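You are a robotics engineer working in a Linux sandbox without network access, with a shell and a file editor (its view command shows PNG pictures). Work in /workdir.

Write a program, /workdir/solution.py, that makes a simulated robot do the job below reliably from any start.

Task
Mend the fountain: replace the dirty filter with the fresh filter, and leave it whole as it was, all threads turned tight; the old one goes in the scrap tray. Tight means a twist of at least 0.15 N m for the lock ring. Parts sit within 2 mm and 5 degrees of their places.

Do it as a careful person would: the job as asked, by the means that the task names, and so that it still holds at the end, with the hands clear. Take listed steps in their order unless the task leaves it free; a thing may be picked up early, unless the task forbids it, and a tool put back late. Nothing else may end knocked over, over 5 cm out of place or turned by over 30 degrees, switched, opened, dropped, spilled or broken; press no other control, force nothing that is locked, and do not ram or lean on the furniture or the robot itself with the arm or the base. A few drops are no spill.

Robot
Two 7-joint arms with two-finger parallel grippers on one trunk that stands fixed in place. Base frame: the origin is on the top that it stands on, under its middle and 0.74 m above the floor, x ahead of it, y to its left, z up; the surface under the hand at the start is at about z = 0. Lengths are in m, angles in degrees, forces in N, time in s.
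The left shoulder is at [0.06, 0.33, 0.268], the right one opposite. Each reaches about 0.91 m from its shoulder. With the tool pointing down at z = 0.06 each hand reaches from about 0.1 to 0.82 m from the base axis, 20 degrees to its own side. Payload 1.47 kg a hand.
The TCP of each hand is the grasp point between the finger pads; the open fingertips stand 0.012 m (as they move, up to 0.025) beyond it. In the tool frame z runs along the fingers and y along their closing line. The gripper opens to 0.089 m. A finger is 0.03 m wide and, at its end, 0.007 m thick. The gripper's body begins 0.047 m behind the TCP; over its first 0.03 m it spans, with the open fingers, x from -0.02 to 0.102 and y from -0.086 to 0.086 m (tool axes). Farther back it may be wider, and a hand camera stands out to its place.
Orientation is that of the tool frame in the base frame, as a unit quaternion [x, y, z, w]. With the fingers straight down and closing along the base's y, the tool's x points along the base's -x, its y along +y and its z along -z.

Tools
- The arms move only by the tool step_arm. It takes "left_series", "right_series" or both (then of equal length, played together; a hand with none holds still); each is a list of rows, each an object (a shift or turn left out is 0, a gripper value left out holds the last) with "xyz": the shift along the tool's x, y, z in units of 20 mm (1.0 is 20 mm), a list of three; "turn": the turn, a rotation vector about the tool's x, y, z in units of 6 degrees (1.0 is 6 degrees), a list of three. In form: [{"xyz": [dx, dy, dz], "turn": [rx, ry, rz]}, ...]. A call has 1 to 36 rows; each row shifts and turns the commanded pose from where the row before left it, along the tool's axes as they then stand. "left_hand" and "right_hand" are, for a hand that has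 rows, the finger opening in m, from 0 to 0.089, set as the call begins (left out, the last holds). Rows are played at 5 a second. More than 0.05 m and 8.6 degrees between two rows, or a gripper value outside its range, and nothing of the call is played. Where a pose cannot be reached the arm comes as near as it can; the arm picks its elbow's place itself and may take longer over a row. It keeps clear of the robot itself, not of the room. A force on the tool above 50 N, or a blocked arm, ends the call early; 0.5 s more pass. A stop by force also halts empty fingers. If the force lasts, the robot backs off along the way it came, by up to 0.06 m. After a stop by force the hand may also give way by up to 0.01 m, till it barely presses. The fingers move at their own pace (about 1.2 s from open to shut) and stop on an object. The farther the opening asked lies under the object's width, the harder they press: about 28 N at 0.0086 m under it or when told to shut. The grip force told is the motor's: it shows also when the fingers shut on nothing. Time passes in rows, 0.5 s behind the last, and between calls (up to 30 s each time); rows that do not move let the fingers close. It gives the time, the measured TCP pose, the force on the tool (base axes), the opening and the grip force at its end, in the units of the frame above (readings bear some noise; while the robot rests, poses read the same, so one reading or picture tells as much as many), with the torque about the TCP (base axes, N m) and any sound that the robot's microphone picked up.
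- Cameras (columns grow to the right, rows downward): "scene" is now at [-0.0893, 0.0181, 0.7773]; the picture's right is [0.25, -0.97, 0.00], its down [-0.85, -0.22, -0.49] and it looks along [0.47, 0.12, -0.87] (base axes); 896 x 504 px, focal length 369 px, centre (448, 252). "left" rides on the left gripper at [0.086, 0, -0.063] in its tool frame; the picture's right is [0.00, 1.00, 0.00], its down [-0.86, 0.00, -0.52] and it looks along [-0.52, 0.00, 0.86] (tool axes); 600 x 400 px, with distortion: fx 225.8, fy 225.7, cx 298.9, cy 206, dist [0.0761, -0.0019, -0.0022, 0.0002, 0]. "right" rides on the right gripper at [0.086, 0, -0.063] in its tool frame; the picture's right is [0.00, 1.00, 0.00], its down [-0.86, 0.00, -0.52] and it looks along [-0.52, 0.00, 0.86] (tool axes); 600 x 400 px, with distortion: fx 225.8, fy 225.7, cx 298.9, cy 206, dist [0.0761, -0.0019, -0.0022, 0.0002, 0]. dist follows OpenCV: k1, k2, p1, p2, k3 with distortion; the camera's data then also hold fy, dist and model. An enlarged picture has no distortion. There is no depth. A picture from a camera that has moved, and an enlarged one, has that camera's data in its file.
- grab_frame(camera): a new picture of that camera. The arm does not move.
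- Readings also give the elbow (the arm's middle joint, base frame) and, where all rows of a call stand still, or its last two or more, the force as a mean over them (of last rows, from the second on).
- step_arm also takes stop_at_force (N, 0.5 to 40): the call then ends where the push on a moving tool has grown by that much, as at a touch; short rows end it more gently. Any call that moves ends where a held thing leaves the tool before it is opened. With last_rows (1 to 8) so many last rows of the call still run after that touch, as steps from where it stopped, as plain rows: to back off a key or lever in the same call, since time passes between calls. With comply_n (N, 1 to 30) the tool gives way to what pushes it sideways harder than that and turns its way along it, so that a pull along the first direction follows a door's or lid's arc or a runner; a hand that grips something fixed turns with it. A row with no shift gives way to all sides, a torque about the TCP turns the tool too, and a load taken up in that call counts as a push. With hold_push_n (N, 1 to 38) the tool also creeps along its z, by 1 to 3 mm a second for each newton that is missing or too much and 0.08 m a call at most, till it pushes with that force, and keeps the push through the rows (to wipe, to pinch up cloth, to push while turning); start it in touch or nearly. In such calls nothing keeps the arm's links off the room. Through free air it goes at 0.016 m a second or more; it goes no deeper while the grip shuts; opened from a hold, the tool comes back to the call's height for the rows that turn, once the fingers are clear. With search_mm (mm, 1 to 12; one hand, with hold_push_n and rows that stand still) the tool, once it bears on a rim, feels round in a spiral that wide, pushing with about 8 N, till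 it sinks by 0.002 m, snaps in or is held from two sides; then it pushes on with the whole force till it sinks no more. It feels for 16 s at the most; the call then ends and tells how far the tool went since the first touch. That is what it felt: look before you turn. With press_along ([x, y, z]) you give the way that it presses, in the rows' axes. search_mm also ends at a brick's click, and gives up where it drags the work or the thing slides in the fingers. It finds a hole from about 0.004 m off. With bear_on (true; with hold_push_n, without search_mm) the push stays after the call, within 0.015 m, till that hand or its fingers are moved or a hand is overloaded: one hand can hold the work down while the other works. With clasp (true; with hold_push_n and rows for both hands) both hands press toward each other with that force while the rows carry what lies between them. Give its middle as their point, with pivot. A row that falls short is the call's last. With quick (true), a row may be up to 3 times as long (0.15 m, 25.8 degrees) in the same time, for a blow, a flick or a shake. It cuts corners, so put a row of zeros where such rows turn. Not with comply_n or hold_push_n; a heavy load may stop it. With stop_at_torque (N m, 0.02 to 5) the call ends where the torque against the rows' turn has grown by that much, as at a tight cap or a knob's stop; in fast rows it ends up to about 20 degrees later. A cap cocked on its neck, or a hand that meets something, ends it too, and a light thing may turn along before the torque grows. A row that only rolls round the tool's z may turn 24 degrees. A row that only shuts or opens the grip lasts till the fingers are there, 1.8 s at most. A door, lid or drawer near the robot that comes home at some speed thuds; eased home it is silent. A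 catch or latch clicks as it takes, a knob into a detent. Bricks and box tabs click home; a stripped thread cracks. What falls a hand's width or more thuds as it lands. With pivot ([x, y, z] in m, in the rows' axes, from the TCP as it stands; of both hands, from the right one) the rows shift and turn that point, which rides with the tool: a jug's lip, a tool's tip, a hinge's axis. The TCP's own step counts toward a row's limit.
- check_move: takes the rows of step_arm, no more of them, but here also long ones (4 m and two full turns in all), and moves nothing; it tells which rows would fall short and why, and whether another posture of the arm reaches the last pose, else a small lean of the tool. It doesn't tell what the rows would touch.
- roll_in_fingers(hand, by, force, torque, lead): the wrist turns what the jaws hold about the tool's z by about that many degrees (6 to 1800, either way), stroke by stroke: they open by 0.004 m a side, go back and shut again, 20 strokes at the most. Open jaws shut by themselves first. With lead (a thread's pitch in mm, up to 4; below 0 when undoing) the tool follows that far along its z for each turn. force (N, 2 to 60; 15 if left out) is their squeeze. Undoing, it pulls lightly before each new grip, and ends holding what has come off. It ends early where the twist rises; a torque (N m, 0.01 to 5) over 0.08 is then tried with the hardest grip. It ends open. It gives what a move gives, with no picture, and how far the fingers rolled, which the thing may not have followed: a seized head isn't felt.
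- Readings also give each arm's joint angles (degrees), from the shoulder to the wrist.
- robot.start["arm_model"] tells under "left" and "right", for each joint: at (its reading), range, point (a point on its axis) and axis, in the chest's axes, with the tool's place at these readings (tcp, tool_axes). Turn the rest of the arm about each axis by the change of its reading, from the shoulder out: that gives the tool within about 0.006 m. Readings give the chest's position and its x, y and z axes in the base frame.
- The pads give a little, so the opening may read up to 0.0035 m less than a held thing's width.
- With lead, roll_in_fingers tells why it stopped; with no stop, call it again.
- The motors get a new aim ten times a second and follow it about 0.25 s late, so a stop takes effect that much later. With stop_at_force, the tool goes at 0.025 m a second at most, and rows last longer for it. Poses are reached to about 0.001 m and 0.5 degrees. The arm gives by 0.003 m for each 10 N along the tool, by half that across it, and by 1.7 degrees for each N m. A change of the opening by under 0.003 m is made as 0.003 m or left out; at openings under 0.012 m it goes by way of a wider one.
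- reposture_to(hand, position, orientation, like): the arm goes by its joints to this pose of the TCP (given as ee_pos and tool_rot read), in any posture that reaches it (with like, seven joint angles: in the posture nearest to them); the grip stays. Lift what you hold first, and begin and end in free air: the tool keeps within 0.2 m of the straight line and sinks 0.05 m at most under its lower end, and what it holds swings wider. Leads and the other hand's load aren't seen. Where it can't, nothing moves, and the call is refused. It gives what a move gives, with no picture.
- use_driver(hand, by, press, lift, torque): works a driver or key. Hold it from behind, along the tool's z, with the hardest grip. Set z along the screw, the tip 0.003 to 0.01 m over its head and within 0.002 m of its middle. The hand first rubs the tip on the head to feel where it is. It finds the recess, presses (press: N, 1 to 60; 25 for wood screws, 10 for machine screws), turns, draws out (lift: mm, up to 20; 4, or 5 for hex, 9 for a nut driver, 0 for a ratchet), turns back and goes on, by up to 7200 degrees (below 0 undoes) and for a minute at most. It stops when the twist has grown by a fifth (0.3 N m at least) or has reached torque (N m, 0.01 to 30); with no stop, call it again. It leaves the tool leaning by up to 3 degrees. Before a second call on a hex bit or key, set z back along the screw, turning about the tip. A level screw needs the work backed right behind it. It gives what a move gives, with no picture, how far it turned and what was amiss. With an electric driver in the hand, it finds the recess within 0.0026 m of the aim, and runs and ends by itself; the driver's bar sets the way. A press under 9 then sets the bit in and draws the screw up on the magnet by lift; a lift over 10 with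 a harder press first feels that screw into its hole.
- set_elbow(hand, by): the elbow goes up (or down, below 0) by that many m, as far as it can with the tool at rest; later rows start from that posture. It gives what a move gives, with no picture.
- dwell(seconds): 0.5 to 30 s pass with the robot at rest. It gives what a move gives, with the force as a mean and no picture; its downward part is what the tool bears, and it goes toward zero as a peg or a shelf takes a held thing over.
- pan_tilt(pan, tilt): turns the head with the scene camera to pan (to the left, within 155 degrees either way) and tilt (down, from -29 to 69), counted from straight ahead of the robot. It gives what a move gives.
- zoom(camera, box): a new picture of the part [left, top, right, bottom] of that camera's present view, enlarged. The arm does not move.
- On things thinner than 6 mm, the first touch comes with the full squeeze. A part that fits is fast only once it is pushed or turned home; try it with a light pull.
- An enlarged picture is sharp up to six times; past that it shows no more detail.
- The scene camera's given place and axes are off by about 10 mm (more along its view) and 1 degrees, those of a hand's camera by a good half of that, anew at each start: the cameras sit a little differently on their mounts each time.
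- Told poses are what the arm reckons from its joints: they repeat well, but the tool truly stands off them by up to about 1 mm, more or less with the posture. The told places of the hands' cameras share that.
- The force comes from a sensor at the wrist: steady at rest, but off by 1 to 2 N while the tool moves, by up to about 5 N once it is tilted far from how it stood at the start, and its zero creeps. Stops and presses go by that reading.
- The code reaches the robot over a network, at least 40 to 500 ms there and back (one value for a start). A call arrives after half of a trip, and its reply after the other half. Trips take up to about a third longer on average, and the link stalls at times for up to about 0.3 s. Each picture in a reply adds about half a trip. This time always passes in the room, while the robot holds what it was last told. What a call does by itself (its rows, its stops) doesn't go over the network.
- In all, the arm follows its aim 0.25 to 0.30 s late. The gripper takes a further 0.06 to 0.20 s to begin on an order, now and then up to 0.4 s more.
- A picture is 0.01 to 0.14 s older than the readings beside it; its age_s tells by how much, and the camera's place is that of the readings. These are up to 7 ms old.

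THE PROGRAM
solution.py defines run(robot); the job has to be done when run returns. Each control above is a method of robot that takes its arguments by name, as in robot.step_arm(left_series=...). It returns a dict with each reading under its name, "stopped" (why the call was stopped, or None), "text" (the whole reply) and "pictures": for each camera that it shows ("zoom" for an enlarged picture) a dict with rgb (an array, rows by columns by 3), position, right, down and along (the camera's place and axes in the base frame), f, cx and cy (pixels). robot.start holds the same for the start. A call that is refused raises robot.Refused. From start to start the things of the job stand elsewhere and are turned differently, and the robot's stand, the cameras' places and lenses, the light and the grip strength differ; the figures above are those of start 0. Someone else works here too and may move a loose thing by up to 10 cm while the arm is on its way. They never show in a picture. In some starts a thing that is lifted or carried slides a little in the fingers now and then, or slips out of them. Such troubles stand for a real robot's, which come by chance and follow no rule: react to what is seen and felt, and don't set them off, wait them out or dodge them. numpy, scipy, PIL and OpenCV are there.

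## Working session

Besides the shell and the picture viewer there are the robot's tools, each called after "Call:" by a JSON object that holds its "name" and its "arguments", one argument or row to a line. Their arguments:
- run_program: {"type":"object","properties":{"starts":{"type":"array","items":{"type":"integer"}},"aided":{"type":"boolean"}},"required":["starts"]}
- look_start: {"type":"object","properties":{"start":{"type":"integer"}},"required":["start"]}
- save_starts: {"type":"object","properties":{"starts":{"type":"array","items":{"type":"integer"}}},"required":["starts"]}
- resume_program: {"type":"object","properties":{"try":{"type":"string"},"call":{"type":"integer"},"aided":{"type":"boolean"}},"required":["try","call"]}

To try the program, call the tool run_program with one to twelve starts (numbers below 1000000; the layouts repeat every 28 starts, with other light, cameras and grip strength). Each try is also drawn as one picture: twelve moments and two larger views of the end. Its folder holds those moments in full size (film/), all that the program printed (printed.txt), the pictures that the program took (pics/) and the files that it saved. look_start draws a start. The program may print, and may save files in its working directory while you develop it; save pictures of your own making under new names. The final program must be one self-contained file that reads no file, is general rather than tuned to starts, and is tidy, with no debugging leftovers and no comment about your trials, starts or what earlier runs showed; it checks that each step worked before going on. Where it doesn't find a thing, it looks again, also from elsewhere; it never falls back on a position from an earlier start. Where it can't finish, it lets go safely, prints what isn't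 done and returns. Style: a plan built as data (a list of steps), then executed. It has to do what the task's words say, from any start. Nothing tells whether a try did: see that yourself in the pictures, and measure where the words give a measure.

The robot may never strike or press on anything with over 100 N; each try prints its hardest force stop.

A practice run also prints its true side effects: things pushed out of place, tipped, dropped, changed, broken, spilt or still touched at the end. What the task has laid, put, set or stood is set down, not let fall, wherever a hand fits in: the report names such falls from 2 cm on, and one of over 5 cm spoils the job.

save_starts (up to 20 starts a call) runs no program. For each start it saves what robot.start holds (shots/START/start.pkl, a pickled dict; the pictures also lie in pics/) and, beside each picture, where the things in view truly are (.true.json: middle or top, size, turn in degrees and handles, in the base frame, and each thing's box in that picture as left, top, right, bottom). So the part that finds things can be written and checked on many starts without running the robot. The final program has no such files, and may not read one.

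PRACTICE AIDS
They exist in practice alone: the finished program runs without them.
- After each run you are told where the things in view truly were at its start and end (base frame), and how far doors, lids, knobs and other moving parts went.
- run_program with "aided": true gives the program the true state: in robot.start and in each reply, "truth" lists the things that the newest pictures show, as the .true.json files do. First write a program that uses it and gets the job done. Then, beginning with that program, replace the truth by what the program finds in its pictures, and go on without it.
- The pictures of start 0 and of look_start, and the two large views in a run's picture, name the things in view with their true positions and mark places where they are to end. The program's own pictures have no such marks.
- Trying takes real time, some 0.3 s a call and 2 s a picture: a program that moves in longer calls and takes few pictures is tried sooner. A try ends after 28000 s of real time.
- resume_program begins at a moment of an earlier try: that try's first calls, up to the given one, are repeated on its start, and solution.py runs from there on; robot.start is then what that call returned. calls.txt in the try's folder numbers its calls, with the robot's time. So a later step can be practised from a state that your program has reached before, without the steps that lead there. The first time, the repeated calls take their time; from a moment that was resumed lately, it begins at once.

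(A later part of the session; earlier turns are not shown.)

```bash
cd /workdir; python3 -c "
import json,pickle,glob
for s in range(28):
    th={}
    for c in ['left','right','scene']:
        for t in json.load(open(f'shots/{s}/pics/000_{c}.true.json'))['things']: th[t['name']]=t
    d=pickle.load(open(f'shots/{s}/start.pkl','rb'))
    print('---',s,d['left_ee_pos'],d['right_ee_pos'],d['head pan, tilt'],d['pictures']['scene']['position'],d['pictures']['scene']['f'],d['pictures']['left']['f'])
    for n,t in th.items(): print('  ',n,t.get('centre',t.get('top')),t['size'],t['yaw'],t.get('foot_top_z'))
"
```

```text
--- 0 [0.3642, 0.2854, 0.4266] [0.387, -0.0581, 0.3502] [14.4, 60.9] [-0.0893  0.0181  0.7773] 369.2 225.8
   fountain basin [0.281, 0.115, 0.08] [0.173, 0.173, 0.16] -102.0 [0.0, 0.16]
   drinking dish [0.281, 0.115, 0.081] [0.176, 0.176, 0.023] -102.0 [0.07, 0.093]
   fresh filter [0.337, -0.236, 0.011] [0.11, 0.107, 0.022] -87.0 [0.0, 0.022]
   flower stem [0.281, 0.115, 0.122] [0.084, 0.021, 0.03] -102.0 [0.107, 0.137]
   petal ring [0.281, 0.115, 0.144] [0.086, 0.076, 0.014] -102.0 [0.137, 0.151]
   lock ring [0.281, 0.115, 0.1] [0.034, 0.034, 0.014] -102.0 [0.093, 0.107]
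   nozzle cap [0.281, 0.115, 0.16] [0.024, 0.024, 0.016] -102.0 [0.152, 0.168]
   scrap [0.316, 0.332, 0.004] [0.164, 0.164] -97.0 None
   fountain leaflet [0.567, -0.002, 0.132] [0.42, 0.193, 0.265] -92.0 [0.0, 0.265]
   scrap tray [0.316, 0.332, 0.011] [0.17, 0.17, 0.022] -97.0 [0.0, 0.022]
--- 1 [0.3783, 0.445, 0.3683] [0.3869, 0.0628, 0.3656] [16.1, 64.0] [-0.09    0.0202  0.7646] 328.2 225.8
   fountain basin [0.232, 0.12, 0.079] [0.173, 0.173, 0.16] -136.0 [-0.001, 0.159]
   drinking dish [0.232, 0.12, 0.081] [0.176, 0.176, 0.023] -136.0 [0.069, 0.092]
   fresh filter [0.212, -0.153, 0.01] [0.11, 0.107, 0.022] -88.0 [-0.001, 0.021]
   flower stem [0.232, 0.12, 0.121] [0.084, 0.021, 0.03] -136.0 [0.106, 0.136]
   petal ring [0.232, 0.12, 0.143] [0.086, 0.076, 0.014] -136.0 [0.136, 0.15]
   nozzle cap [0.232, 0.12, 0.159] [0.024, 0.024, 0.016] -136.0 [0.151, 0.168]
   dirty filter [0.232, 0.12, 0.062] [0.11, 0.107, 0.022] -136.0 [0.051, 0.073]
   fountain leaflet [0.541, 0.138, 0.132] [0.42, 0.193, 0.265] -93.0 [-0.001, 0.264]
   clay flowerpot [0.276, 0.664, 0.052] [0.12, 0.117, 0.106] -87.0 [-0.001, 0.105]
   scrap tray [0.215, 0.41, 0.01] [0.17, 0.17, 0.022] -87.0 [-0.001, 0.021]
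--- 2 [0.3346, 0.2039, 0.4247] [0.365, -0.1429, 0.3256] [-9.1, 64.1] [-0.0925 -0.0108  0.7733] 387.2 225.8
   fountain basin [0.196, 0.036, 0.079] [0.173, 0.173, 0.16] -64.0 [-0.001, 0.159]
   drinking dish [0.196, 0.036, 0.08] [0.176, 0.176, 0.023] -64.0 [0.069, 0.092]
   fresh filter [0.248, -0.318, 0.01] [0.11, 0.107, 0.022] -88.0 [-0.001, 0.021]
   flower stem [0.196, 0.036, 0.121] [0.084, 0.021, 0.03] -64.0 [0.106, 0.136]
   petal ring [0.196, 0.036, 0.143] [0.086, 0.076, 0.014] -64.0 [0.136, 0.15]
   lock ring [0.196, 0.036, 0.099] [0.034, 0.034, 0.014] -64.0 [0.092, 0.106]
   nozzle cap [0.196, 0.036, 0.159] [0.024, 0.024, 0.016] -64.0 [0.151, 0.167]
   scrap [0.349, 0.252, 0.003] [0.164, 0.164] -98.0 None
   fountain leaflet [0.517, -0.103, 0.131] [0.42, 0.193, 0.265] -92.0 [-0.001, 0.264]
   scrap tray [0.349, 0.252, 0.01] [0.17, 0.17, 0.022] -98.0 [-0.001, 0.021]
--- 3 [0.3343, 0.4261, 0.3944] [0.5496, -0.3304, 0.3571] [35.2, 67.7] [-0.1086  0.0362  0.7693] 366.3 225.8
   fountain basin [0.196, 0.16, 0.079] [0.173, 0.173, 0.16] -125.0 [-0.001, 0.159]
   drinking dish [0.196, 0.16, 0.081] [0.176, 0.176, 0.023] -125.0 [0.069, 0.092]
   fresh filter [0.197, -0.083, 0.01] [0.11, 0.107, 0.022] -101.0 [-0.001, 0.021]
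   flower stem [0.196, 0.16, 0.121] [0.084, 0.021, 0.03] -125.0 [0.106, 0.136]
   petal ring [0.196, 0.16, 0.143] [0.086, 0.076, 0.014] -125.0 [0.136, 0.15]
   lock ring [0.196, 0.16, 0.099] [0.034, 0.034, 0.014] -125.0 [0.092, 0.106]
   nozzle cap [0.196, 0.16, 0.159] [0.024, 0.024, 0.016] -125.0 [0.151, 0.168]
   scrap [0.303, 0.368, 0.003] [0.164, 0.164] -103.0 None
   steel cat dish [0.458, -0.346, 0.02] [0.136, 0.133, 0.043] -103.0 [-0.001, 0.042]
   scrap tray [0.303, 0.368, 0.01] [0.17, 0.17, 0.022] -103.0 [-0.001, 0.021]
   clay flowerpot [0.433, 0.595, 0.052] [0.12, 0.117, 0.106] -103.0 [-0.001, 0.105]
--- 4 [0.3156, -0.0561, 0.4129] [0.3817, -0.5095, 0.3888] [0.7, 63.8] [-0.0911  0.0009  0.7737] 307.1 225.8
   fountain basin [0.27, -0.171, 0.079] [0.173, 0.173, 0.16] -124.0 [-0.008, 0.167]
   drinking dish [0.27, -0.171, 0.081] [0.176, 0.176, 0.023] -124.0 [0.061, 0.101]
   fresh filter [0.245, -0.281, 0.008] [0.11, 0.107, 0.022] -101.0 [-0.006, 0.021]
   flower stem [0.271, -0.167, 0.121] [0.084, 0.021, 0.03] -126.0 [0.103, 0.139]
   petal ring [0.271, -0.166, 0.143] [0.086, 0.076, 0.014] -127.0 [0.132, 0.154]
   lock ring [0.27, -0.17, 0.099] [0.034, 0.034, 0.014] -124.0 [0.091, 0.108]
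   nozzle cap [0.271, -0.165, 0.16] [0.024, 0.024, 0.016] -124.0 [0.15, 0.169]
   scrap [0.222, 0.118, -0.001] [0.164, 0.164] 68.0 None
   steel cat dish [0.392, -0.462, 0.016] [0.136, 0.133, 0.043] -78.0 [-0.005, 0.037]
   fountain leaflet [0.496, 0.148, 0.127] [0.42, 0.193, 0.265] -86.0 [-0.005, 0.26]
--- 5 [0.2907, 0.448, 0.4141] [0.3915, 0.0157, 0.4011] [6.0, 61.4] [-0.0882  0.0076  0.7766] 350.3 225.8
   fountain basin [0.246, 0.194, 0.07] [0.173, 0.173, 0.16] -135.0 [-0.01, 0.15]
   drinking dish [0.246, 0.194, 0.072] [0.176, 0.176, 0.023] -135.0 [0.06, 0.083]
   fresh filter [0.205, -0.146, 0.001] [0.11, 0.107, 0.022] -98.0 [-0.01, 0.012]
   flower stem [0.246, 0.194, 0.112] [0.084, 0.021, 0.03] -135.0 [0.097, 0.127]
   petal ring [0.246, 0.194, 0.134] [0.086, 0.076, 0.014] -135.0 [0.127, 0.141]
   lock ring [0.246, 0.194, 0.09] [0.034, 0.034, 0.014] -135.0 [0.083, 0.097]
   nozzle cap [0.246, 0.194, 0.151] [0.024, 0.024, 0.016] -135.0 [0.142, 0.159]
   scrap [0.359, 0.412, -0.006] [0.164, 0.164] -102.0 None
   fountain leaflet [0.534, 0.151, 0.123] [0.42, 0.193, 0.265] -97.0 [-0.01, 0.256]
   scrap tray [0.359, 0.412, 0.001] [0.17, 0.17, 0.022] -102.0 [-0.01, 0.012]
--- 6 [0.3945, 0.4575, 0.3812] [0.3914, 0.0118, 0.392] [17.0, 64.9] [-0.0958  0.0197  0.7725] 388.1 225.8
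   fountain basin [0.195, 0.147, 0.073] [0.173, 0.173, 0.16] -128.0 [-0.007, 0.153]
   drinking dish [0.195, 0.147, 0.075] [0.176, 0.176, 0.023] -128.0 [0.063, 0.086]
   fresh filter [0.242, -0.185, 0.004] [0.11, 0.107, 0.022] -83.0 [-0.007, 0.015]
   flower stem [0.195, 0.146, 0.115] [0.084, 0.021, 0.03] -128.0 [0.1, 0.13]
   petal ring [0.195, 0.146, 0.137] [0.086, 0.076, 0.014] -128.0 [0.13, 0.144]
   nozzle cap [0.195, 0.147, 0.154] [0.024, 0.024, 0.016] -128.0 [0.145, 0.162]
   scrap [0.31, 0.368, -0.003] [0.164, 0.164] -92.0 None
   clay flowerpot [0.628, 0.456, 0.056] [0.144, 0.14, 0.127] -92.0 [-0.007, 0.12]
   fountain leaflet [0.602, 0.1, 0.126] [0.42, 0.193, 0.265] -82.0 [-0.007, 0.259]
   scrap tray [0.31, 0.368, 0.004] [0.17, 0.17, 0.022] -92.0 [-0.007, 0.015]
--- 7 [0.3589, 0.4634, 0.4042] [0.3855, 0.0695, 0.3295] [24.6, 64.5] [-0.0983  0.0282  0.773 ] 415.5 225.8
   fountain basin [0.23, 0.156, 0.077] [0.173, 0.173, 0.16] -68.0 [-0.002, 0.157]
   drinking dish [0.23, 0.156, 0.079] [0.176, 0.176, 0.023] -68.0 [0.068, 0.091]
   fresh filter [0.196, -0.05, 0.009] [0.11, 0.107, 0.022] -101.0 [-0.002, 0.02]
   flower stem [0.23, 0.156, 0.119] [0.084, 0.021, 0.03] -68.0 [0.104, 0.134]
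   petal ring [0.23, 0.156, 0.141] [0.086, 0.076, 0.014] -68.0 [0.134, 0.148]
   lock ring [0.23, 0.156, 0.098] [0.034, 0.034, 0.014] -68.0 [0.091, 0.105]
   nozzle cap [0.23, 0.156, 0.158] [0.024, 0.024, 0.016] -68.0 [0.15, 0.166]
   dirty filter [0.23, 0.156, 0.061] [0.11, 0.107, 0.022] -68.0 [0.05, 0.072]
   scrap [0.262, 0.547, 0.002] [0.164, 0.164] -89.0 None
   fountain leaflet [0.524, 0.201, 0.13] [0.42, 0.193, 0.265] -90.0 [-0.002, 0.263]
   steel cat dish [0.593, -0.105, 0.019] [0.136, 0.133, 0.043] -89.0 [-0.002, 0.04]
   scrap tray [0.262, 0.547, 0.009] [0.17, 0.17, 0.022] -89.0 [-0.002, 0.02]
--- 8 [0.3125, 0.2357, 0.4186] [0.3914, -0.0038, 0.3953] [18.3, 65.1] [-0.0965  0.021   0.7722] 329.7 225.8
   fountain basin [0.227, 0.076, 0.076] [0.173, 0.173, 0.16] -94.0 [-0.004, 0.156]
   drinking dish [0.227, 0.076, 0.078] [0.176, 0.176, 0.023] -94.0 [0.066, 0.089]
   fresh filter [0.185, -0.132, 0.007] [0.11, 0.107, 0.022] -91.0 [-0.004, 0.018]
   flower stem [0.227, 0.076, 0.118] [0.084, 0.021, 0.03] -94.0 [0.103, 0.133]
   petal ring [0.227, 0.076, 0.14] [0.086, 0.076, 0.014] -94.0 [0.133, 0.147]
   lock ring [0.227, 0.076, 0.096] [0.034, 0.034, 0.014] -94.0 [0.089, 0.103]
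   nozzle cap [0.227, 0.076, 0.157] [0.024, 0.024, 0.016] -94.0 [0.149, 0.165]
   scrap [0.345, 0.32, 0.0] [0.164, 0.164] -98.0 None
   fountain leaflet [0.551, 0.055, 0.129] [0.42, 0.193, 0.265] -101.0 [-0.004, 0.262]
   scrap tray [0.345, 0.32, 0.007] [0.17, 0.17, 0.022] -98.0 [-0.004, 0.018]
--- 9 [0.3329, 0.4176, 0.3565] [0.3917, 0.0141, 0.3696] [20.9, 66.6] [-0.0996  0.023   0.7705] 349.7 225.8
   fountain basin [0.174, 0.139, 0.077] [0.173, 0.173, 0.16] -66.0 [-0.002, 0.157]
   drinking dish [0.174, 0.139, 0.079] [0.176, 0.176, 0.023] -66.0 [0.068, 0.091]
   fresh filter [0.314, -0.047, 0.009] [0.11, 0.107, 0.022] -74.0 [-0.002, 0.02]
   flower stem [0.174, 0.139, 0.119] [0.084, 0.021, 0.03] -66.0 [0.104, 0.134]
   petal ring [0.174, 0.139, 0.141] [0.086, 0.076, 0.014] -66.0 [0.134, 0.148]
   lock ring [0.174, 0.139, 0.098] [0.034, 0.034, 0.014] -66.0 [0.091, 0.105]
   nozzle cap [0.174, 0.139, 0.158] [0.024, 0.024, 0.016] -66.0 [0.15, 0.166]
   scrap [0.205, 0.39, 0.002] [0.164, 0.164] -87.0 None
   fountain leaflet [0.493, 0.155, 0.13] [0.42, 0.193, 0.265] -85.0 [-0.002, 0.263]
   clay flowerpot [0.266, 0.644, 0.05] [0.12, 0.117, 0.106] -87.0 [-0.002, 0.103]
   scrap tray [0.205, 0.39, 0.009] [0.17, 0.17, 0.022] -87.0 [-0.002, 0.02]
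--- 10 [0.3191, -0.0298, 0.3948] [0.0683, -0.7305, 0.324] [-51.2, 63.8] [-0.1168 -0.0536  0.7738] 408.0 225.8
   fountain basin [0.158, -0.599, 0.093] [0.173, 0.173, 0.16] -93.0 [-0.007, 0.192]
   drinking dish [0.158, -0.598, 0.094] [0.176, 0.176, 0.023] -93.0 [0.061, 0.127]
   fresh filter [0.145, -0.658, 0.01] [0.11, 0.107, 0.022] -47.0 [-0.001, 0.021]
   flower stem [0.16, -0.589, 0.134] [0.084, 0.021, 0.03] -93.0 [0.11, 0.158]
   petal ring [0.161, -0.584, 0.155] [0.086, 0.076, 0.014] -92.0 [0.138, 0.172]
   lock ring [0.159, -0.594, 0.112] [0.034, 0.034, 0.014] -93.0 [0.101, 0.123]
   nozzle cap [0.162, -0.582, 0.171] [0.024, 0.024, 0.016] -93.0 [0.16, 0.182]
   scrap [-0.092, -0.14, 0.003] [0.164, 0.164] -57.0 None
   fountain leaflet [0.255, -0.176, 0.131] [0.42, 0.193, 0.265] -49.0 [-0.001, 0.264]
   clay flowerpot [0.119, 0.114, 0.062] [0.144, 0.14, 0.127] -57.0 [-0.001, 0.125]
   steel cat dish [0.387, -0.783, 0.02] [0.136, 0.133, 0.043] -57.0 [-0.001, 0.041]
--- 11 [0.3519, 0.5356, 0.3556] [0.39, 0.0329, 0.3344] [18.3, 64.0] [-0.0949  0.0215  0.7735] 312.9 225.8
   fountain basin [0.255, 0.147, 0.079] [0.173, 0.173, 0.16] -79.0 [-0.001, 0.159]
   drinking dish [0.255, 0.147, 0.081] [0.176, 0.176, 0.023] -79.0 [0.069, 0.092]
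   fresh filter [0.215, -0.19, 0.01] [0.11, 0.107, 0.022] -83.0 [-0.001, 0.021]
   flower stem [0.255, 0.147, 0.121] [0.084, 0.021, 0.03] -79.0 [0.106, 0.136]
   petal ring [0.255, 0.147, 0.143] [0.086, 0.076, 0.014] -79.0 [0.136, 0.15]
   lock ring [0.255, 0.147, 0.099] [0.034, 0.034, 0.014] -79.0 [0.092, 0.106]
   nozzle cap [0.255, 0.147, 0.16] [0.024, 0.024, 0.016] -79.0 [0.152, 0.168]
   scrap [0.217, 0.37, 0.003] [0.164, 0.164] -90.0 None
   fountain leaflet [0.517, 0.051, 0.132] [0.42, 0.193, 0.265] -94.0 [-0.001, 0.265]
   clay flowerpot [0.533, 0.468, 0.063] [0.144, 0.14, 0.127] -90.0 [-0.001, 0.126]
   scrap tray [0.217, 0.37, 0.01] [0.17, 0.17, 0.022] -90.0 [-0.001, 0.021]
--- 12 [0.3179, -0.0404, 0.3696] [0.4233, -0.4008, 0.3464] [-1.5, 66.7] [-0.0956 -0.0017  0.7704] 338.6 225.8
   fountain basin [0.198, -0.138, 0.074] [0.173, 0.173, 0.16] -100.0 [-0.006, 0.154]
   drinking dish [0.198, -0.138, 0.076] [0.176, 0.176, 0.023] -100.0 [0.064, 0.087]
   fresh filter [0.256, -0.27, 0.005] [0.11, 0.107, 0.022] -68.0 [-0.006, 0.016]
   flower stem [0.198, -0.138, 0.116] [0.084, 0.021, 0.03] -100.0 [0.101, 0.131]
   petal ring [0.198, -0.138, 0.138] [0.086, 0.076, 0.014] -100.0 [0.131, 0.145]
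   lock ring [0.198, -0.138, 0.094] [0.034, 0.034, 0.014] -100.0 [0.087, 0.101]
   nozzle cap [0.198, -0.138, 0.155] [0.024, 0.024, 0.016] -100.0 [0.146, 0.163]
   scrap [0.255, 0.243, -0.002] [0.164, 0.164] -78.0 None
   steel cat dish [0.699, -0.339, 0.016] [0.136, 0.133, 0.043] -78.0 [-0.006, 0.037]
   fountain leaflet [0.57, 0.098, 0.127] [0.42, 0.193, 0.265] -72.0 [-0.006, 0.26]
--- 13 [0.3866, -0.0634, 0.3436] [0.3587, -0.531, 0.34] [-3.1, 63.7] [-0.0912 -0.0038  0.7739] 316.6 225.8
   fountain basin [0.254, -0.282, 0.084] [0.173, 0.173, 0.16] -112.0 [-0.015, 0.183]
   drinking dish [0.254, -0.282, 0.085] [0.176, 0.176, 0.023] -112.0 [0.053, 0.118]
   fresh filter [0.218, -0.335, 0.001] [0.11, 0.107, 0.022] -76.0 [-0.01, 0.012]
   flower stem [0.259, -0.274, 0.125] [0.084, 0.021, 0.03] -111.0 [0.101, 0.148]
   petal ring [0.261, -0.27, 0.146] [0.086, 0.076, 0.014] -111.0 [0.129, 0.163]
   lock ring [0.256, -0.278, 0.103] [0.034, 0.034, 0.014] -112.0 [0.092, 0.114]
   nozzle cap [0.263, -0.268, 0.162] [0.024, 0.024, 0.016] -112.0 [0.151, 0.173]
   dirty filter [0.252, -0.285, 0.067] [0.11, 0.107, 0.022] -112.0 [0.043, 0.091]
   scrap [0.276, 0.216, -0.006] [0.164, 0.164] -94.0 None
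   fountain leaflet [0.565, -0.094, 0.123] [0.42, 0.193, 0.265] -97.0 [-0.01, 0.256]
   steel cat dish [0.538, -0.467, 0.012] [0.136, 0.133, 0.043] -94.0 [-0.01, 0.033]
--- 14 [0.3536, 0.5341, 0.3635] [0.3185, 0.0383, 0.3752] [19.2, 64.9] [-0.0965  0.0221  0.7725] 407.6 225.8
   fountain basin [0.198, 0.166, 0.073] [0.173, 0.173, 0.16] -94.0 [-0.006, 0.153]
   drinking dish [0.198, 0.166, 0.075] [0.176, 0.176, 0.023] -94.0 [0.064, 0.087]
   fresh filter [0.28, -0.138, 0.005] [0.11, 0.107, 0.022] -83.0 [-0.006, 0.016]
   flower stem [0.198, 0.166, 0.115] [0.084, 0.021, 0.03] -94.0 [0.1, 0.13]
   petal ring [0.198, 0.166, 0.137] [0.086, 0.076, 0.014] -94.0 [0.13, 0.144]
   lock ring [0.198, 0.166, 0.094] [0.034, 0.034, 0.014] -94.0 [0.087, 0.101]
   nozzle cap [0.198, 0.166, 0.154] [0.024, 0.024, 0.016] -94.0 [0.146, 0.162]
   scrap [0.242, 0.427, -0.002] [0.164, 0.164] -87.0 None
   clay flowerpot [0.551, 0.545, 0.057] [0.144, 0.14, 0.127] -87.0 [-0.006, 0.12]
   scrap tray [0.242, 0.427, 0.005] [0.17, 0.17, 0.022] -87.0 [-0.006, 0.016]
   fountain leaflet [0.515, 0.226, 0.126] [0.42, 0.193, 0.265] -80.0 [-0.006, 0.259]
--- 15 [0.348, 0.3857, 0.4268] [0.3182, -0.0342, 0.4175] [13.6, 61.8] [-0.0902  0.0169  0.7763] 305.7 225.8
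   fountain basin [0.276, 0.12, 0.077] [0.173, 0.173, 0.16] -128.0 [-0.003, 0.157]
   drinking dish [0.276, 0.12, 0.078] [0.176, 0.176, 0.023] -128.0 [0.067, 0.09]
   fresh filter [0.287, -0.188, 0.008] [0.11, 0.107, 0.022] -94.0 [-0.003, 0.019]
   flower stem [0.276, 0.12, 0.119] [0.084, 0.021, 0.03] -128.0 [0.104, 0.134]
   petal ring [0.276, 0.12, 0.141] [0.086, 0.076, 0.014] -128.0 [0.134, 0.148]
   lock ring [0.276, 0.12, 0.097] [0.034, 0.034, 0.014] -128.0 [0.09, 0.104]
   nozzle cap [0.276, 0.12, 0.157] [0.024, 0.024, 0.016] -128.0 [0.149, 0.166]
   scrap [0.327, 0.368, 0.001] [0.164, 0.164] -99.0 None
   fountain leaflet [0.551, 0.028, 0.13] [0.42, 0.193, 0.265] -103.0 [-0.003, 0.262]
   scrap tray [0.327, 0.368, 0.008] [0.17, 0.17, 0.022] -99.0 [-0.003, 0.019]
   clay flowerpot [0.44, 0.604, 0.05] [0.12, 0.117, 0.106] -99.0 [-0.003, 0.102]
--- 16 [0.3437, 0.4933, 0.3694] [0.391, 0.0255, 0.3768] [20.1, 65.0] [-0.097   0.023   0.7724] 359.5 225.8
   fountain basin [0.307, 0.202, 0.073] [0.173, 0.173, 0.16] -106.0 [-0.007, 0.153]
   drinking dish [0.307, 0.202, 0.074] [0.176, 0.176, 0.023] -106.0 [0.063, 0.086]
   fresh filter [0.123, -0.136, 0.004] [0.11, 0.107, 0.022] -108.0 [-0.007, 0.015]
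   flower stem [0.307, 0.202, 0.115] [0.084, 0.021, 0.03] -106.0 [0.1, 0.13]
   petal ring [0.307, 0.202, 0.137] [0.086, 0.076, 0.014] -106.0 [0.13, 0.144]
   lock ring [0.307, 0.202, 0.093] [0.034, 0.034, 0.014] -106.0 [0.086, 0.1]
   nozzle cap [0.307, 0.202, 0.153] [0.024, 0.024, 0.016] -106.0 [0.145, 0.161]
   scrap [0.306, 0.428, -0.003] [0.164, 0.164] -94.0 None
   fountain leaflet [0.544, 0.146, 0.125] [0.42, 0.193, 0.265] -94.0 [-0.007, 0.258]
   clay flowerpot [0.627, 0.508, 0.056] [0.144, 0.14, 0.127] -94.0 [-0.007, 0.119]
   scrap tray [0.306, 0.428, 0.004] [0.17, 0.17, 0.022] -94.0 [-0.007, 0.015]
--- 17 [0.3346, 0.4637, 0.3555] [0.3885, 0.0496, 0.3277] [7.1, 66.7] [-0.0959  0.0081  0.7704] 418.7 225.8
   fountain basin [0.192, 0.126, 0.079] [0.173, 0.173, 0.16] -107.0 [-0.001, 0.159]
   drinking dish [0.192, 0.126, 0.08] [0.176, 0.176, 0.023] -107.0 [0.069, 0.092]
   fresh filter [0.229, -0.121, 0.01] [0.11, 0.107, 0.022] -98.0 [-0.001, 0.021]
   flower stem [0.192, 0.126, 0.121] [0.084, 0.021, 0.03] -107.0 [0.106, 0.136]
   petal ring [0.192, 0.126, 0.143] [0.086, 0.076, 0.014] -107.0 [0.136, 0.15]
   nozzle cap [0.192, 0.126, 0.159] [0.024, 0.024, 0.016] -107.0 [0.151, 0.168]
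   dirty filter [0.192, 0.126, 0.062] [0.11, 0.107, 0.022] -107.0 [0.051, 0.073]
   scrap [0.274, 0.356, 0.003] [0.164, 0.164] -89.0 None
   fountain leaflet [0.552, 0.092, 0.132] [0.42, 0.193, 0.265] -107.0 [-0.001, 0.264]
   clay flowerpot [0.586, 0.464, 0.062] [0.144, 0.14, 0.127] -89.0 [-0.001, 0.125]
   scrap tray [0.274, 0.356, 0.01] [0.17, 0.17, 0.022] -89.0 [-0.001, 0.021]
--- 18 [0.3377, 0.4678, 0.4182] [0.4629, 0.0046, 0.3654] [17.3, 65.6] [-0.0967  0.0197  0.7716] 363.5 225.8
   fountain basin [0.199, 0.089, 0.072] [0.173, 0.173, 0.16] -73.0 [-0.008, 0.152]
   drinking dish [0.199, 0.089, 0.073] [0.176, 0.176, 0.023] -73.0 [0.062, 0.085]
   fresh filter [0.26, -0.117, 0.003] [0.11, 0.107, 0.022] -92.0 [-0.008, 0.014]
   flower stem [0.199, 0.089, 0.114] [0.084, 0.021, 0.03] -73.0 [0.099, 0.129]
   petal ring [0.199, 0.089, 0.136] [0.086, 0.076, 0.014] -73.0 [0.129, 0.143]
   lock ring [0.199, 0.089, 0.092] [0.034, 0.034, 0.014] -73.0 [0.085, 0.099]
   nozzle cap [0.199, 0.089, 0.152] [0.024, 0.024, 0.016] -73.0 [0.144, 0.16]
   scrap [0.271, 0.402, -0.004] [0.164, 0.164] -86.0 None
   fountain leaflet [0.58, 0.067, 0.124] [0.42, 0.193, 0.265] -90.0 [-0.008, 0.257]
   clay flowerpot [0.579, 0.522, 0.055] [0.144, 0.14, 0.127] -86.0 [-0.008, 0.118]
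   scrap tray [0.271, 0.402, 0.003] [0.17, 0.17, 0.022] -86.0 [-0.008, 0.014]
--- 19 [0.4487, 0.4435, 0.3629] [0.5276, -0.0858, 0.3526] [15.9, 66.1] [-0.097   0.018   0.7711] 397.7 225.8
   fountain basin [0.227, 0.081, 0.076] [0.173, 0.173, 0.16] -123.0 [-0.004, 0.156]
   drinking dish [0.227, 0.081, 0.078] [0.176, 0.176, 0.023] -123.0 [0.066, 0.089]
   fresh filter [0.181, -0.222, 0.007] [0.11, 0.107, 0.022] -93.0 [-0.004, 0.018]
   flower stem [0.227, 0.081, 0.118] [0.084, 0.021, 0.03] -123.0 [0.103, 0.133]
   petal ring [0.227, 0.081, 0.14] [0.086, 0.076, 0.014] -123.0 [0.133, 0.147]
   nozzle cap [0.227, 0.081, 0.156] [0.024, 0.024, 0.016] -123.0 [0.148, 0.165]
   scrap [0.242, 0.335, 0.0] [0.164, 0.164] -94.0 None
   fountain leaflet [0.518, -0.035, 0.129] [0.42, 0.193, 0.265] -104.0 [-0.004, 0.261]
   clay flowerpot [0.333, 0.58, 0.049] [0.12, 0.117, 0.106] -94.0 [-0.004, 0.102]
   steel cat dish [0.513, -0.344, 0.017] [0.136, 0.133, 0.043] -94.0 [-0.004, 0.039]
   scrap tray [0.242, 0.335, 0.007] [0.17, 0.17, 0.022] -94.0 [-0.004, 0.018]
--- 20 [0.3594, 0.4266, 0.4013] [0.4618, 0.0329, 0.3249] [21.5, 61.9] [-0.0935  0.0261  0.776 ] 342.7 225.8
   fountain basin [0.246, 0.262, 0.074] [0.173, 0.173, 0.16] -73.0 [-0.006, 0.154]
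   drinking dish [0.246, 0.262, 0.075] [0.176, 0.176, 0.023] -73.0 [0.064, 0.087]
   fresh filter [0.235, -0.057, 0.005] [0.11, 0.107, 0.022] -80.0 [-0.006, 0.016]
   flower stem [0.246, 0.262, 0.116] [0.084, 0.021, 0.03] -73.0 [0.101, 0.131]
   petal ring [0.246, 0.262, 0.138] [0.086, 0.076, 0.014] -73.0 [0.131, 0.145]
   lock ring [0.246, 0.262, 0.094] [0.034, 0.034, 0.014] -73.0 [0.087, 0.101]
   nozzle cap [0.246, 0.262, 0.154] [0.024, 0.024, 0.016] -73.0 [0.146, 0.163]
   scrap [0.202, 0.508, -0.002] [0.164, 0.164] -80.0 None
   fountain leaflet [0.486, 0.196, 0.127] [0.42, 0.193, 0.265] -76.0 [-0.006, 0.259]
   steel cat dish [0.399, -0.269, 0.015] [0.136, 0.133, 0.043] -80.0 [-0.006, 0.037]
   scrap tray [0.202, 0.508, 0.005] [0.17, 0.17, 0.022] -80.0 [-0.006, 0.016]
   clay flowerpot [0.495, 0.663, 0.057] [0.144, 0.14, 0.127] -80.0 [-0.006, 0.12]
--- 21 [0.3912, -0.0158, 0.3878] [0.3822, -0.5139, 0.33] [-18.5, 63.5] [-0.0944 -0.0219  0.7741] 306.0 225.8
   fountain basin [0.275, -0.196, 0.078] [0.173, 0.173, 0.16] -127.0 [-0.009, 0.165]
   drinking dish [0.275, -0.195, 0.08] [0.176, 0.176, 0.023] -127.0 [0.061, 0.099]
   fresh filter [0.247, -0.317, 0.006] [0.11, 0.107, 0.022] -104.0 [-0.006, 0.018]
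   flower stem [0.275, -0.193, 0.12] [0.084, 0.021, 0.03] -127.0 [0.102, 0.138]
   petal ring [0.275, -0.192, 0.142] [0.086, 0.076, 0.014] -127.0 [0.131, 0.152]
   lock ring [0.275, -0.194, 0.098] [0.034, 0.034, 0.014] -127.0 [0.09, 0.107]
   nozzle cap [0.276, -0.191, 0.158] [0.024, 0.024, 0.016] -127.0 [0.149, 0.168]
   dirty filter [0.275, -0.197, 0.061] [0.11, 0.107, 0.022] -127.0 [0.046, 0.077]
   scrap [0.248, 0.2, -0.002] [0.164, 0.164] -80.0 None
   steel cat dish [0.672, -0.396, 0.015] [0.136, 0.133, 0.043] -80.0 [-0.006, 0.036]
   fountain leaflet [0.57, -0.041, 0.126] [0.42, 0.193, 0.265] -80.0 [-0.006, 0.259]
--- 22 [0.3726, 0.2739, 0.3283] [0.4805, -0.0985, 0.3442] [5.0, 65.6] [-0.0941  0.0058  0.7716] 357.2 225.8
   fountain basin [0.204, 0.071, 0.077] [0.173, 0.173, 0.16] -129.0 [-0.003, 0.157]
   drinking dish [0.204, 0.071, 0.079] [0.176, 0.176, 0.023] -129.0 [0.067, 0.09]
   fresh filter [0.197, -0.266, 0.008] [0.11, 0.107, 0.022] -87.0 [-0.003, 0.019]
   flower stem [0.204, 0.071, 0.119] [0.084, 0.021, 0.03] -129.0 [0.104, 0.134]
   petal ring [0.204, 0.071, 0.141] [0.086, 0.076, 0.014] -129.0 [0.134, 0.148]
   nozzle cap [0.204, 0.071, 0.158] [0.024, 0.024, 0.016] -129.0 [0.149, 0.166]
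   scrap [0.269, 0.339, 0.001] [0.164, 0.164] -91.0 None
   fountain leaflet [0.564, 0.077, 0.13] [0.42, 0.193, 0.265] -103.0 [-0.003, 0.263]
   scrap tray [0.269, 0.339, 0.008] [0.17, 0.17, 0.022] -91.0 [-0.003, 0.019]
   clay flowerpot [0.35, 0.587, 0.05] [0.12, 0.117, 0.106] -91.0 [-0.003, 0.103]
   steel cat dish [0.57, -0.328, 0.019] [0.136, 0.133, 0.043] -91.0 [-0.003, 0.04]
--- 23 [0.3742, 0.4214, 0.3364] [0.4618, 0.0279, 0.3312] [32.9, 57.8] [-0.0952  0.0418  0.7814] 327.7 225.8
   fountain basin [0.319, 0.247, 0.075] [0.173, 0.173, 0.16] -56.0 [-0.005, 0.155]
   drinking dish [0.319, 0.247, 0.077] [0.176, 0.176, 0.023] -56.0 [0.065, 0.088]
   fresh filter [0.382, 0.045, 0.006] [0.11, 0.107, 0.022] -76.0 [-0.005, 0.017]
   flower stem [0.319, 0.247, 0.117] [0.084, 0.021, 0.03] -56.0 [0.102, 0.132]
   petal ring [0.319, 0.247, 0.139] [0.086, 0.076, 0.014] -56.0 [0.132, 0.146]
   lock ring [0.319, 0.247, 0.095] [0.034, 0.034, 0.014] -56.0 [0.088, 0.102]
   nozzle cap [0.319, 0.247, 0.156] [0.024, 0.024, 0.016] -56.0 [0.147, 0.164]
   scrap [0.269, 0.505, -0.001] [0.164, 0.164] -85.0 None
   fountain leaflet [0.602, 0.212, 0.128] [0.42, 0.193, 0.265] -93.0 [-0.005, 0.261]
   scrap tray [0.269, 0.505, 0.006] [0.17, 0.17, 0.022] -85.0 [-0.005, 0.017]
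   steel cat dish [0.637, -0.127, 0.017] [0.136, 0.133, 0.043] -85.0 [-0.005, 0.038]
   clay flowerpot [0.323, 0.761, 0.048] [0.12, 0.117, 0.106] -85.0 [-0.005, 0.101]
--- 24 [0.3657, 0.4288, 0.3816] [0.3271, -0.3301, 0.3568] [23.4, 64.4] [-0.0977  0.027   0.773 ] 324.8 225.8
   fountain basin [0.225, 0.23, 0.079] [0.173, 0.173, 0.16] -124.0 [-0.001, 0.159]
   drinking dish [0.225, 0.23, 0.08] [0.176, 0.176, 0.023] -124.0 [0.069, 0.092]
   fresh filter [0.145, -0.06, 0.01] [0.11, 0.107, 0.022] -106.0 [-0.001, 0.021]
   flower stem [0.225, 0.23, 0.121] [0.084, 0.021, 0.03] -124.0 [0.106, 0.136]
   petal ring [0.225, 0.23, 0.143] [0.086, 0.076, 0.014] -124.0 [0.136, 0.15]
   lock ring [0.225, 0.23, 0.099] [0.034, 0.034, 0.014] -124.0 [0.092, 0.106]
   nozzle cap [0.225, 0.23, 0.159] [0.024, 0.024, 0.016] -124.0 [0.151, 0.167]
   scrap [0.368, 0.447, 0.003] [0.164, 0.164] -105.0 None
   steel cat dish [0.503, -0.272, 0.02] [0.136, 0.133, 0.043] -105.0 [-0.001, 0.041]
   scrap tray [0.368, 0.447, 0.01] [0.17, 0.17, 0.022] -105.0 [-0.001, 0.021]
   clay flowerpot [0.504, 0.669, 0.051] [0.12, 0.117, 0.106] -105.0 [-0.001, 0.104]
--- 25 [0.3617, 0.2886, 0.3656] [0.3877, -0.0535, 0.3373] [8.1, 65.6] [-0.0946  0.0094  0.7715] 321.2 225.8
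   fountain basin [0.204, 0.084, 0.078] [0.173, 0.173, 0.16] -79.0 [-0.002, 0.158]
   drinking dish [0.204, 0.084, 0.079] [0.176, 0.176, 0.023] -79.0 [0.068, 0.091]
   fresh filter [0.256, -0.194, 0.009] [0.11, 0.107, 0.022] -99.0 [-0.002, 0.02]
   flower stem [0.204, 0.084, 0.12] [0.084, 0.021, 0.03] -79.0 [0.105, 0.135]
   petal ring [0.204, 0.084, 0.142] [0.086, 0.076, 0.014] -79.0 [0.135, 0.149]
   nozzle cap [0.204, 0.084, 0.158] [0.024, 0.024, 0.016] -79.0 [0.15, 0.166]
   scrap [0.333, 0.355, 0.002] [0.164, 0.164] -94.0 None
   fountain leaflet [0.591, 0.065, 0.13] [0.42, 0.193, 0.265] -92.0 [-0.002, 0.263]
   scrap tray [0.333, 0.355, 0.009] [0.17, 0.17, 0.022] -94.0 [-0.002, 0.02]
   clay flowerpot [0.654, 0.434, 0.061] [0.144, 0.14, 0.127] -94.0 [-0.002, 0.124]
--- 26 [0.4074, 0.4698, 0.3246] [0.5495, -0.3294, 0.3247] [30.0, 65.0] [-0.1018  0.0335  0.7724] 302.8 225.8
   fountain basin [0.083, 0.174, 0.072] [0.173, 0.173, 0.16] -98.0 [-0.007, 0.152]
   drinking dish [0.083, 0.174, 0.074] [0.176, 0.176, 0.023] -98.0 [0.063, 0.086]
   fresh filter [0.158, -0.093, 0.004] [0.11, 0.107, 0.022] -88.0 [-0.007, 0.015]
   flower stem [0.083, 0.174, 0.114] [0.084, 0.021, 0.03] -98.0 [0.099, 0.129]
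   petal ring [0.083, 0.174, 0.136] [0.086, 0.076, 0.014] -98.0 [0.129, 0.143]
   nozzle cap [0.083, 0.174, 0.153] [0.024, 0.024, 0.016] -98.0 [0.145, 0.161]
   scrap [0.298, 0.384, -0.003] [0.164, 0.164] -91.0 None
   steel cat dish [0.342, -0.417, 0.014] [0.136, 0.133, 0.043] -91.0 [-0.007, 0.035]
   clay flowerpot [0.614, 0.479, 0.056] [0.144, 0.14, 0.127] -91.0 [-0.007, 0.119]
   scrap tray [0.298, 0.384, 0.004] [0.17, 0.17, 0.022] -91.0 [-0.007, 0.015]
--- 27 [0.3887, -0.0456, 0.3358] [0.4046, -0.4973, 0.3387] [-11.1, 63.1] [-0.0914 -0.0135  0.7746] 368.5 225.8
   fountain basin [0.286, -0.205, 0.079] [0.173, 0.173, 0.16] -119.0 [-0.001, 0.159]
   drinking dish [0.286, -0.205, 0.081] [0.176, 0.176, 0.023] -119.0 [0.069, 0.092]
   fresh filter [0.329, -0.372, 0.01] [0.11, 0.107, 0.022] -76.0 [-0.001, 0.021]
   flower stem [0.286, -0.205, 0.121] [0.084, 0.021, 0.03] -119.0 [0.106, 0.136]
   petal ring [0.286, -0.205, 0.143] [0.086, 0.076, 0.014] -119.0 [0.136, 0.15]
   lock ring [0.286, -0.205, 0.099] [0.034, 0.034, 0.014] -119.0 [0.092, 0.106]
   nozzle cap [0.286, -0.205, 0.159] [0.024, 0.024, 0.016] -119.0 [0.151, 0.168]
   dirty filter [0.286, -0.205, 0.062] [0.11, 0.107, 0.022] -119.0 [0.051, 0.073]
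   scrap [0.219, 0.196, 0.003] [0.164, 0.164] -84.0 None
   fountain leaflet [0.531, -0.029, 0.132] [0.42, 0.193, 0.265] -87.0 [-0.001, 0.264]
   steel cat dish [0.602, -0.428, 0.02] [0.136, 0.133, 0.043] -84.0 [-0.001, 0.042]
   scrap tray [0.219, 0.196, 0.01] [0.17, 0.17, 0.022] -84.0 [-0.001, 0.021]
```

```bash
cd /workdir; mkdir -p dev; python3 -c "
from PIL import Image, ImageDraw
for k in range(0,28,6):
    W=Image.new('RGB',(896*2,504*3))
    for i in range(6):
        s=k+i
        if s>27: break
        im=Image.open(f'shots/{s}/pics/000_scene.png').convert('RGB')
        ImageDraw.Draw(im).text((5,5),str(s),fill=(255,0,0),font_size=30)
        W.paste(im,((i%2)*896,(i//2)*504))
    W.save(f'dev/m{k}.jpg',quality=88)
"
```

```text
(no output)
```

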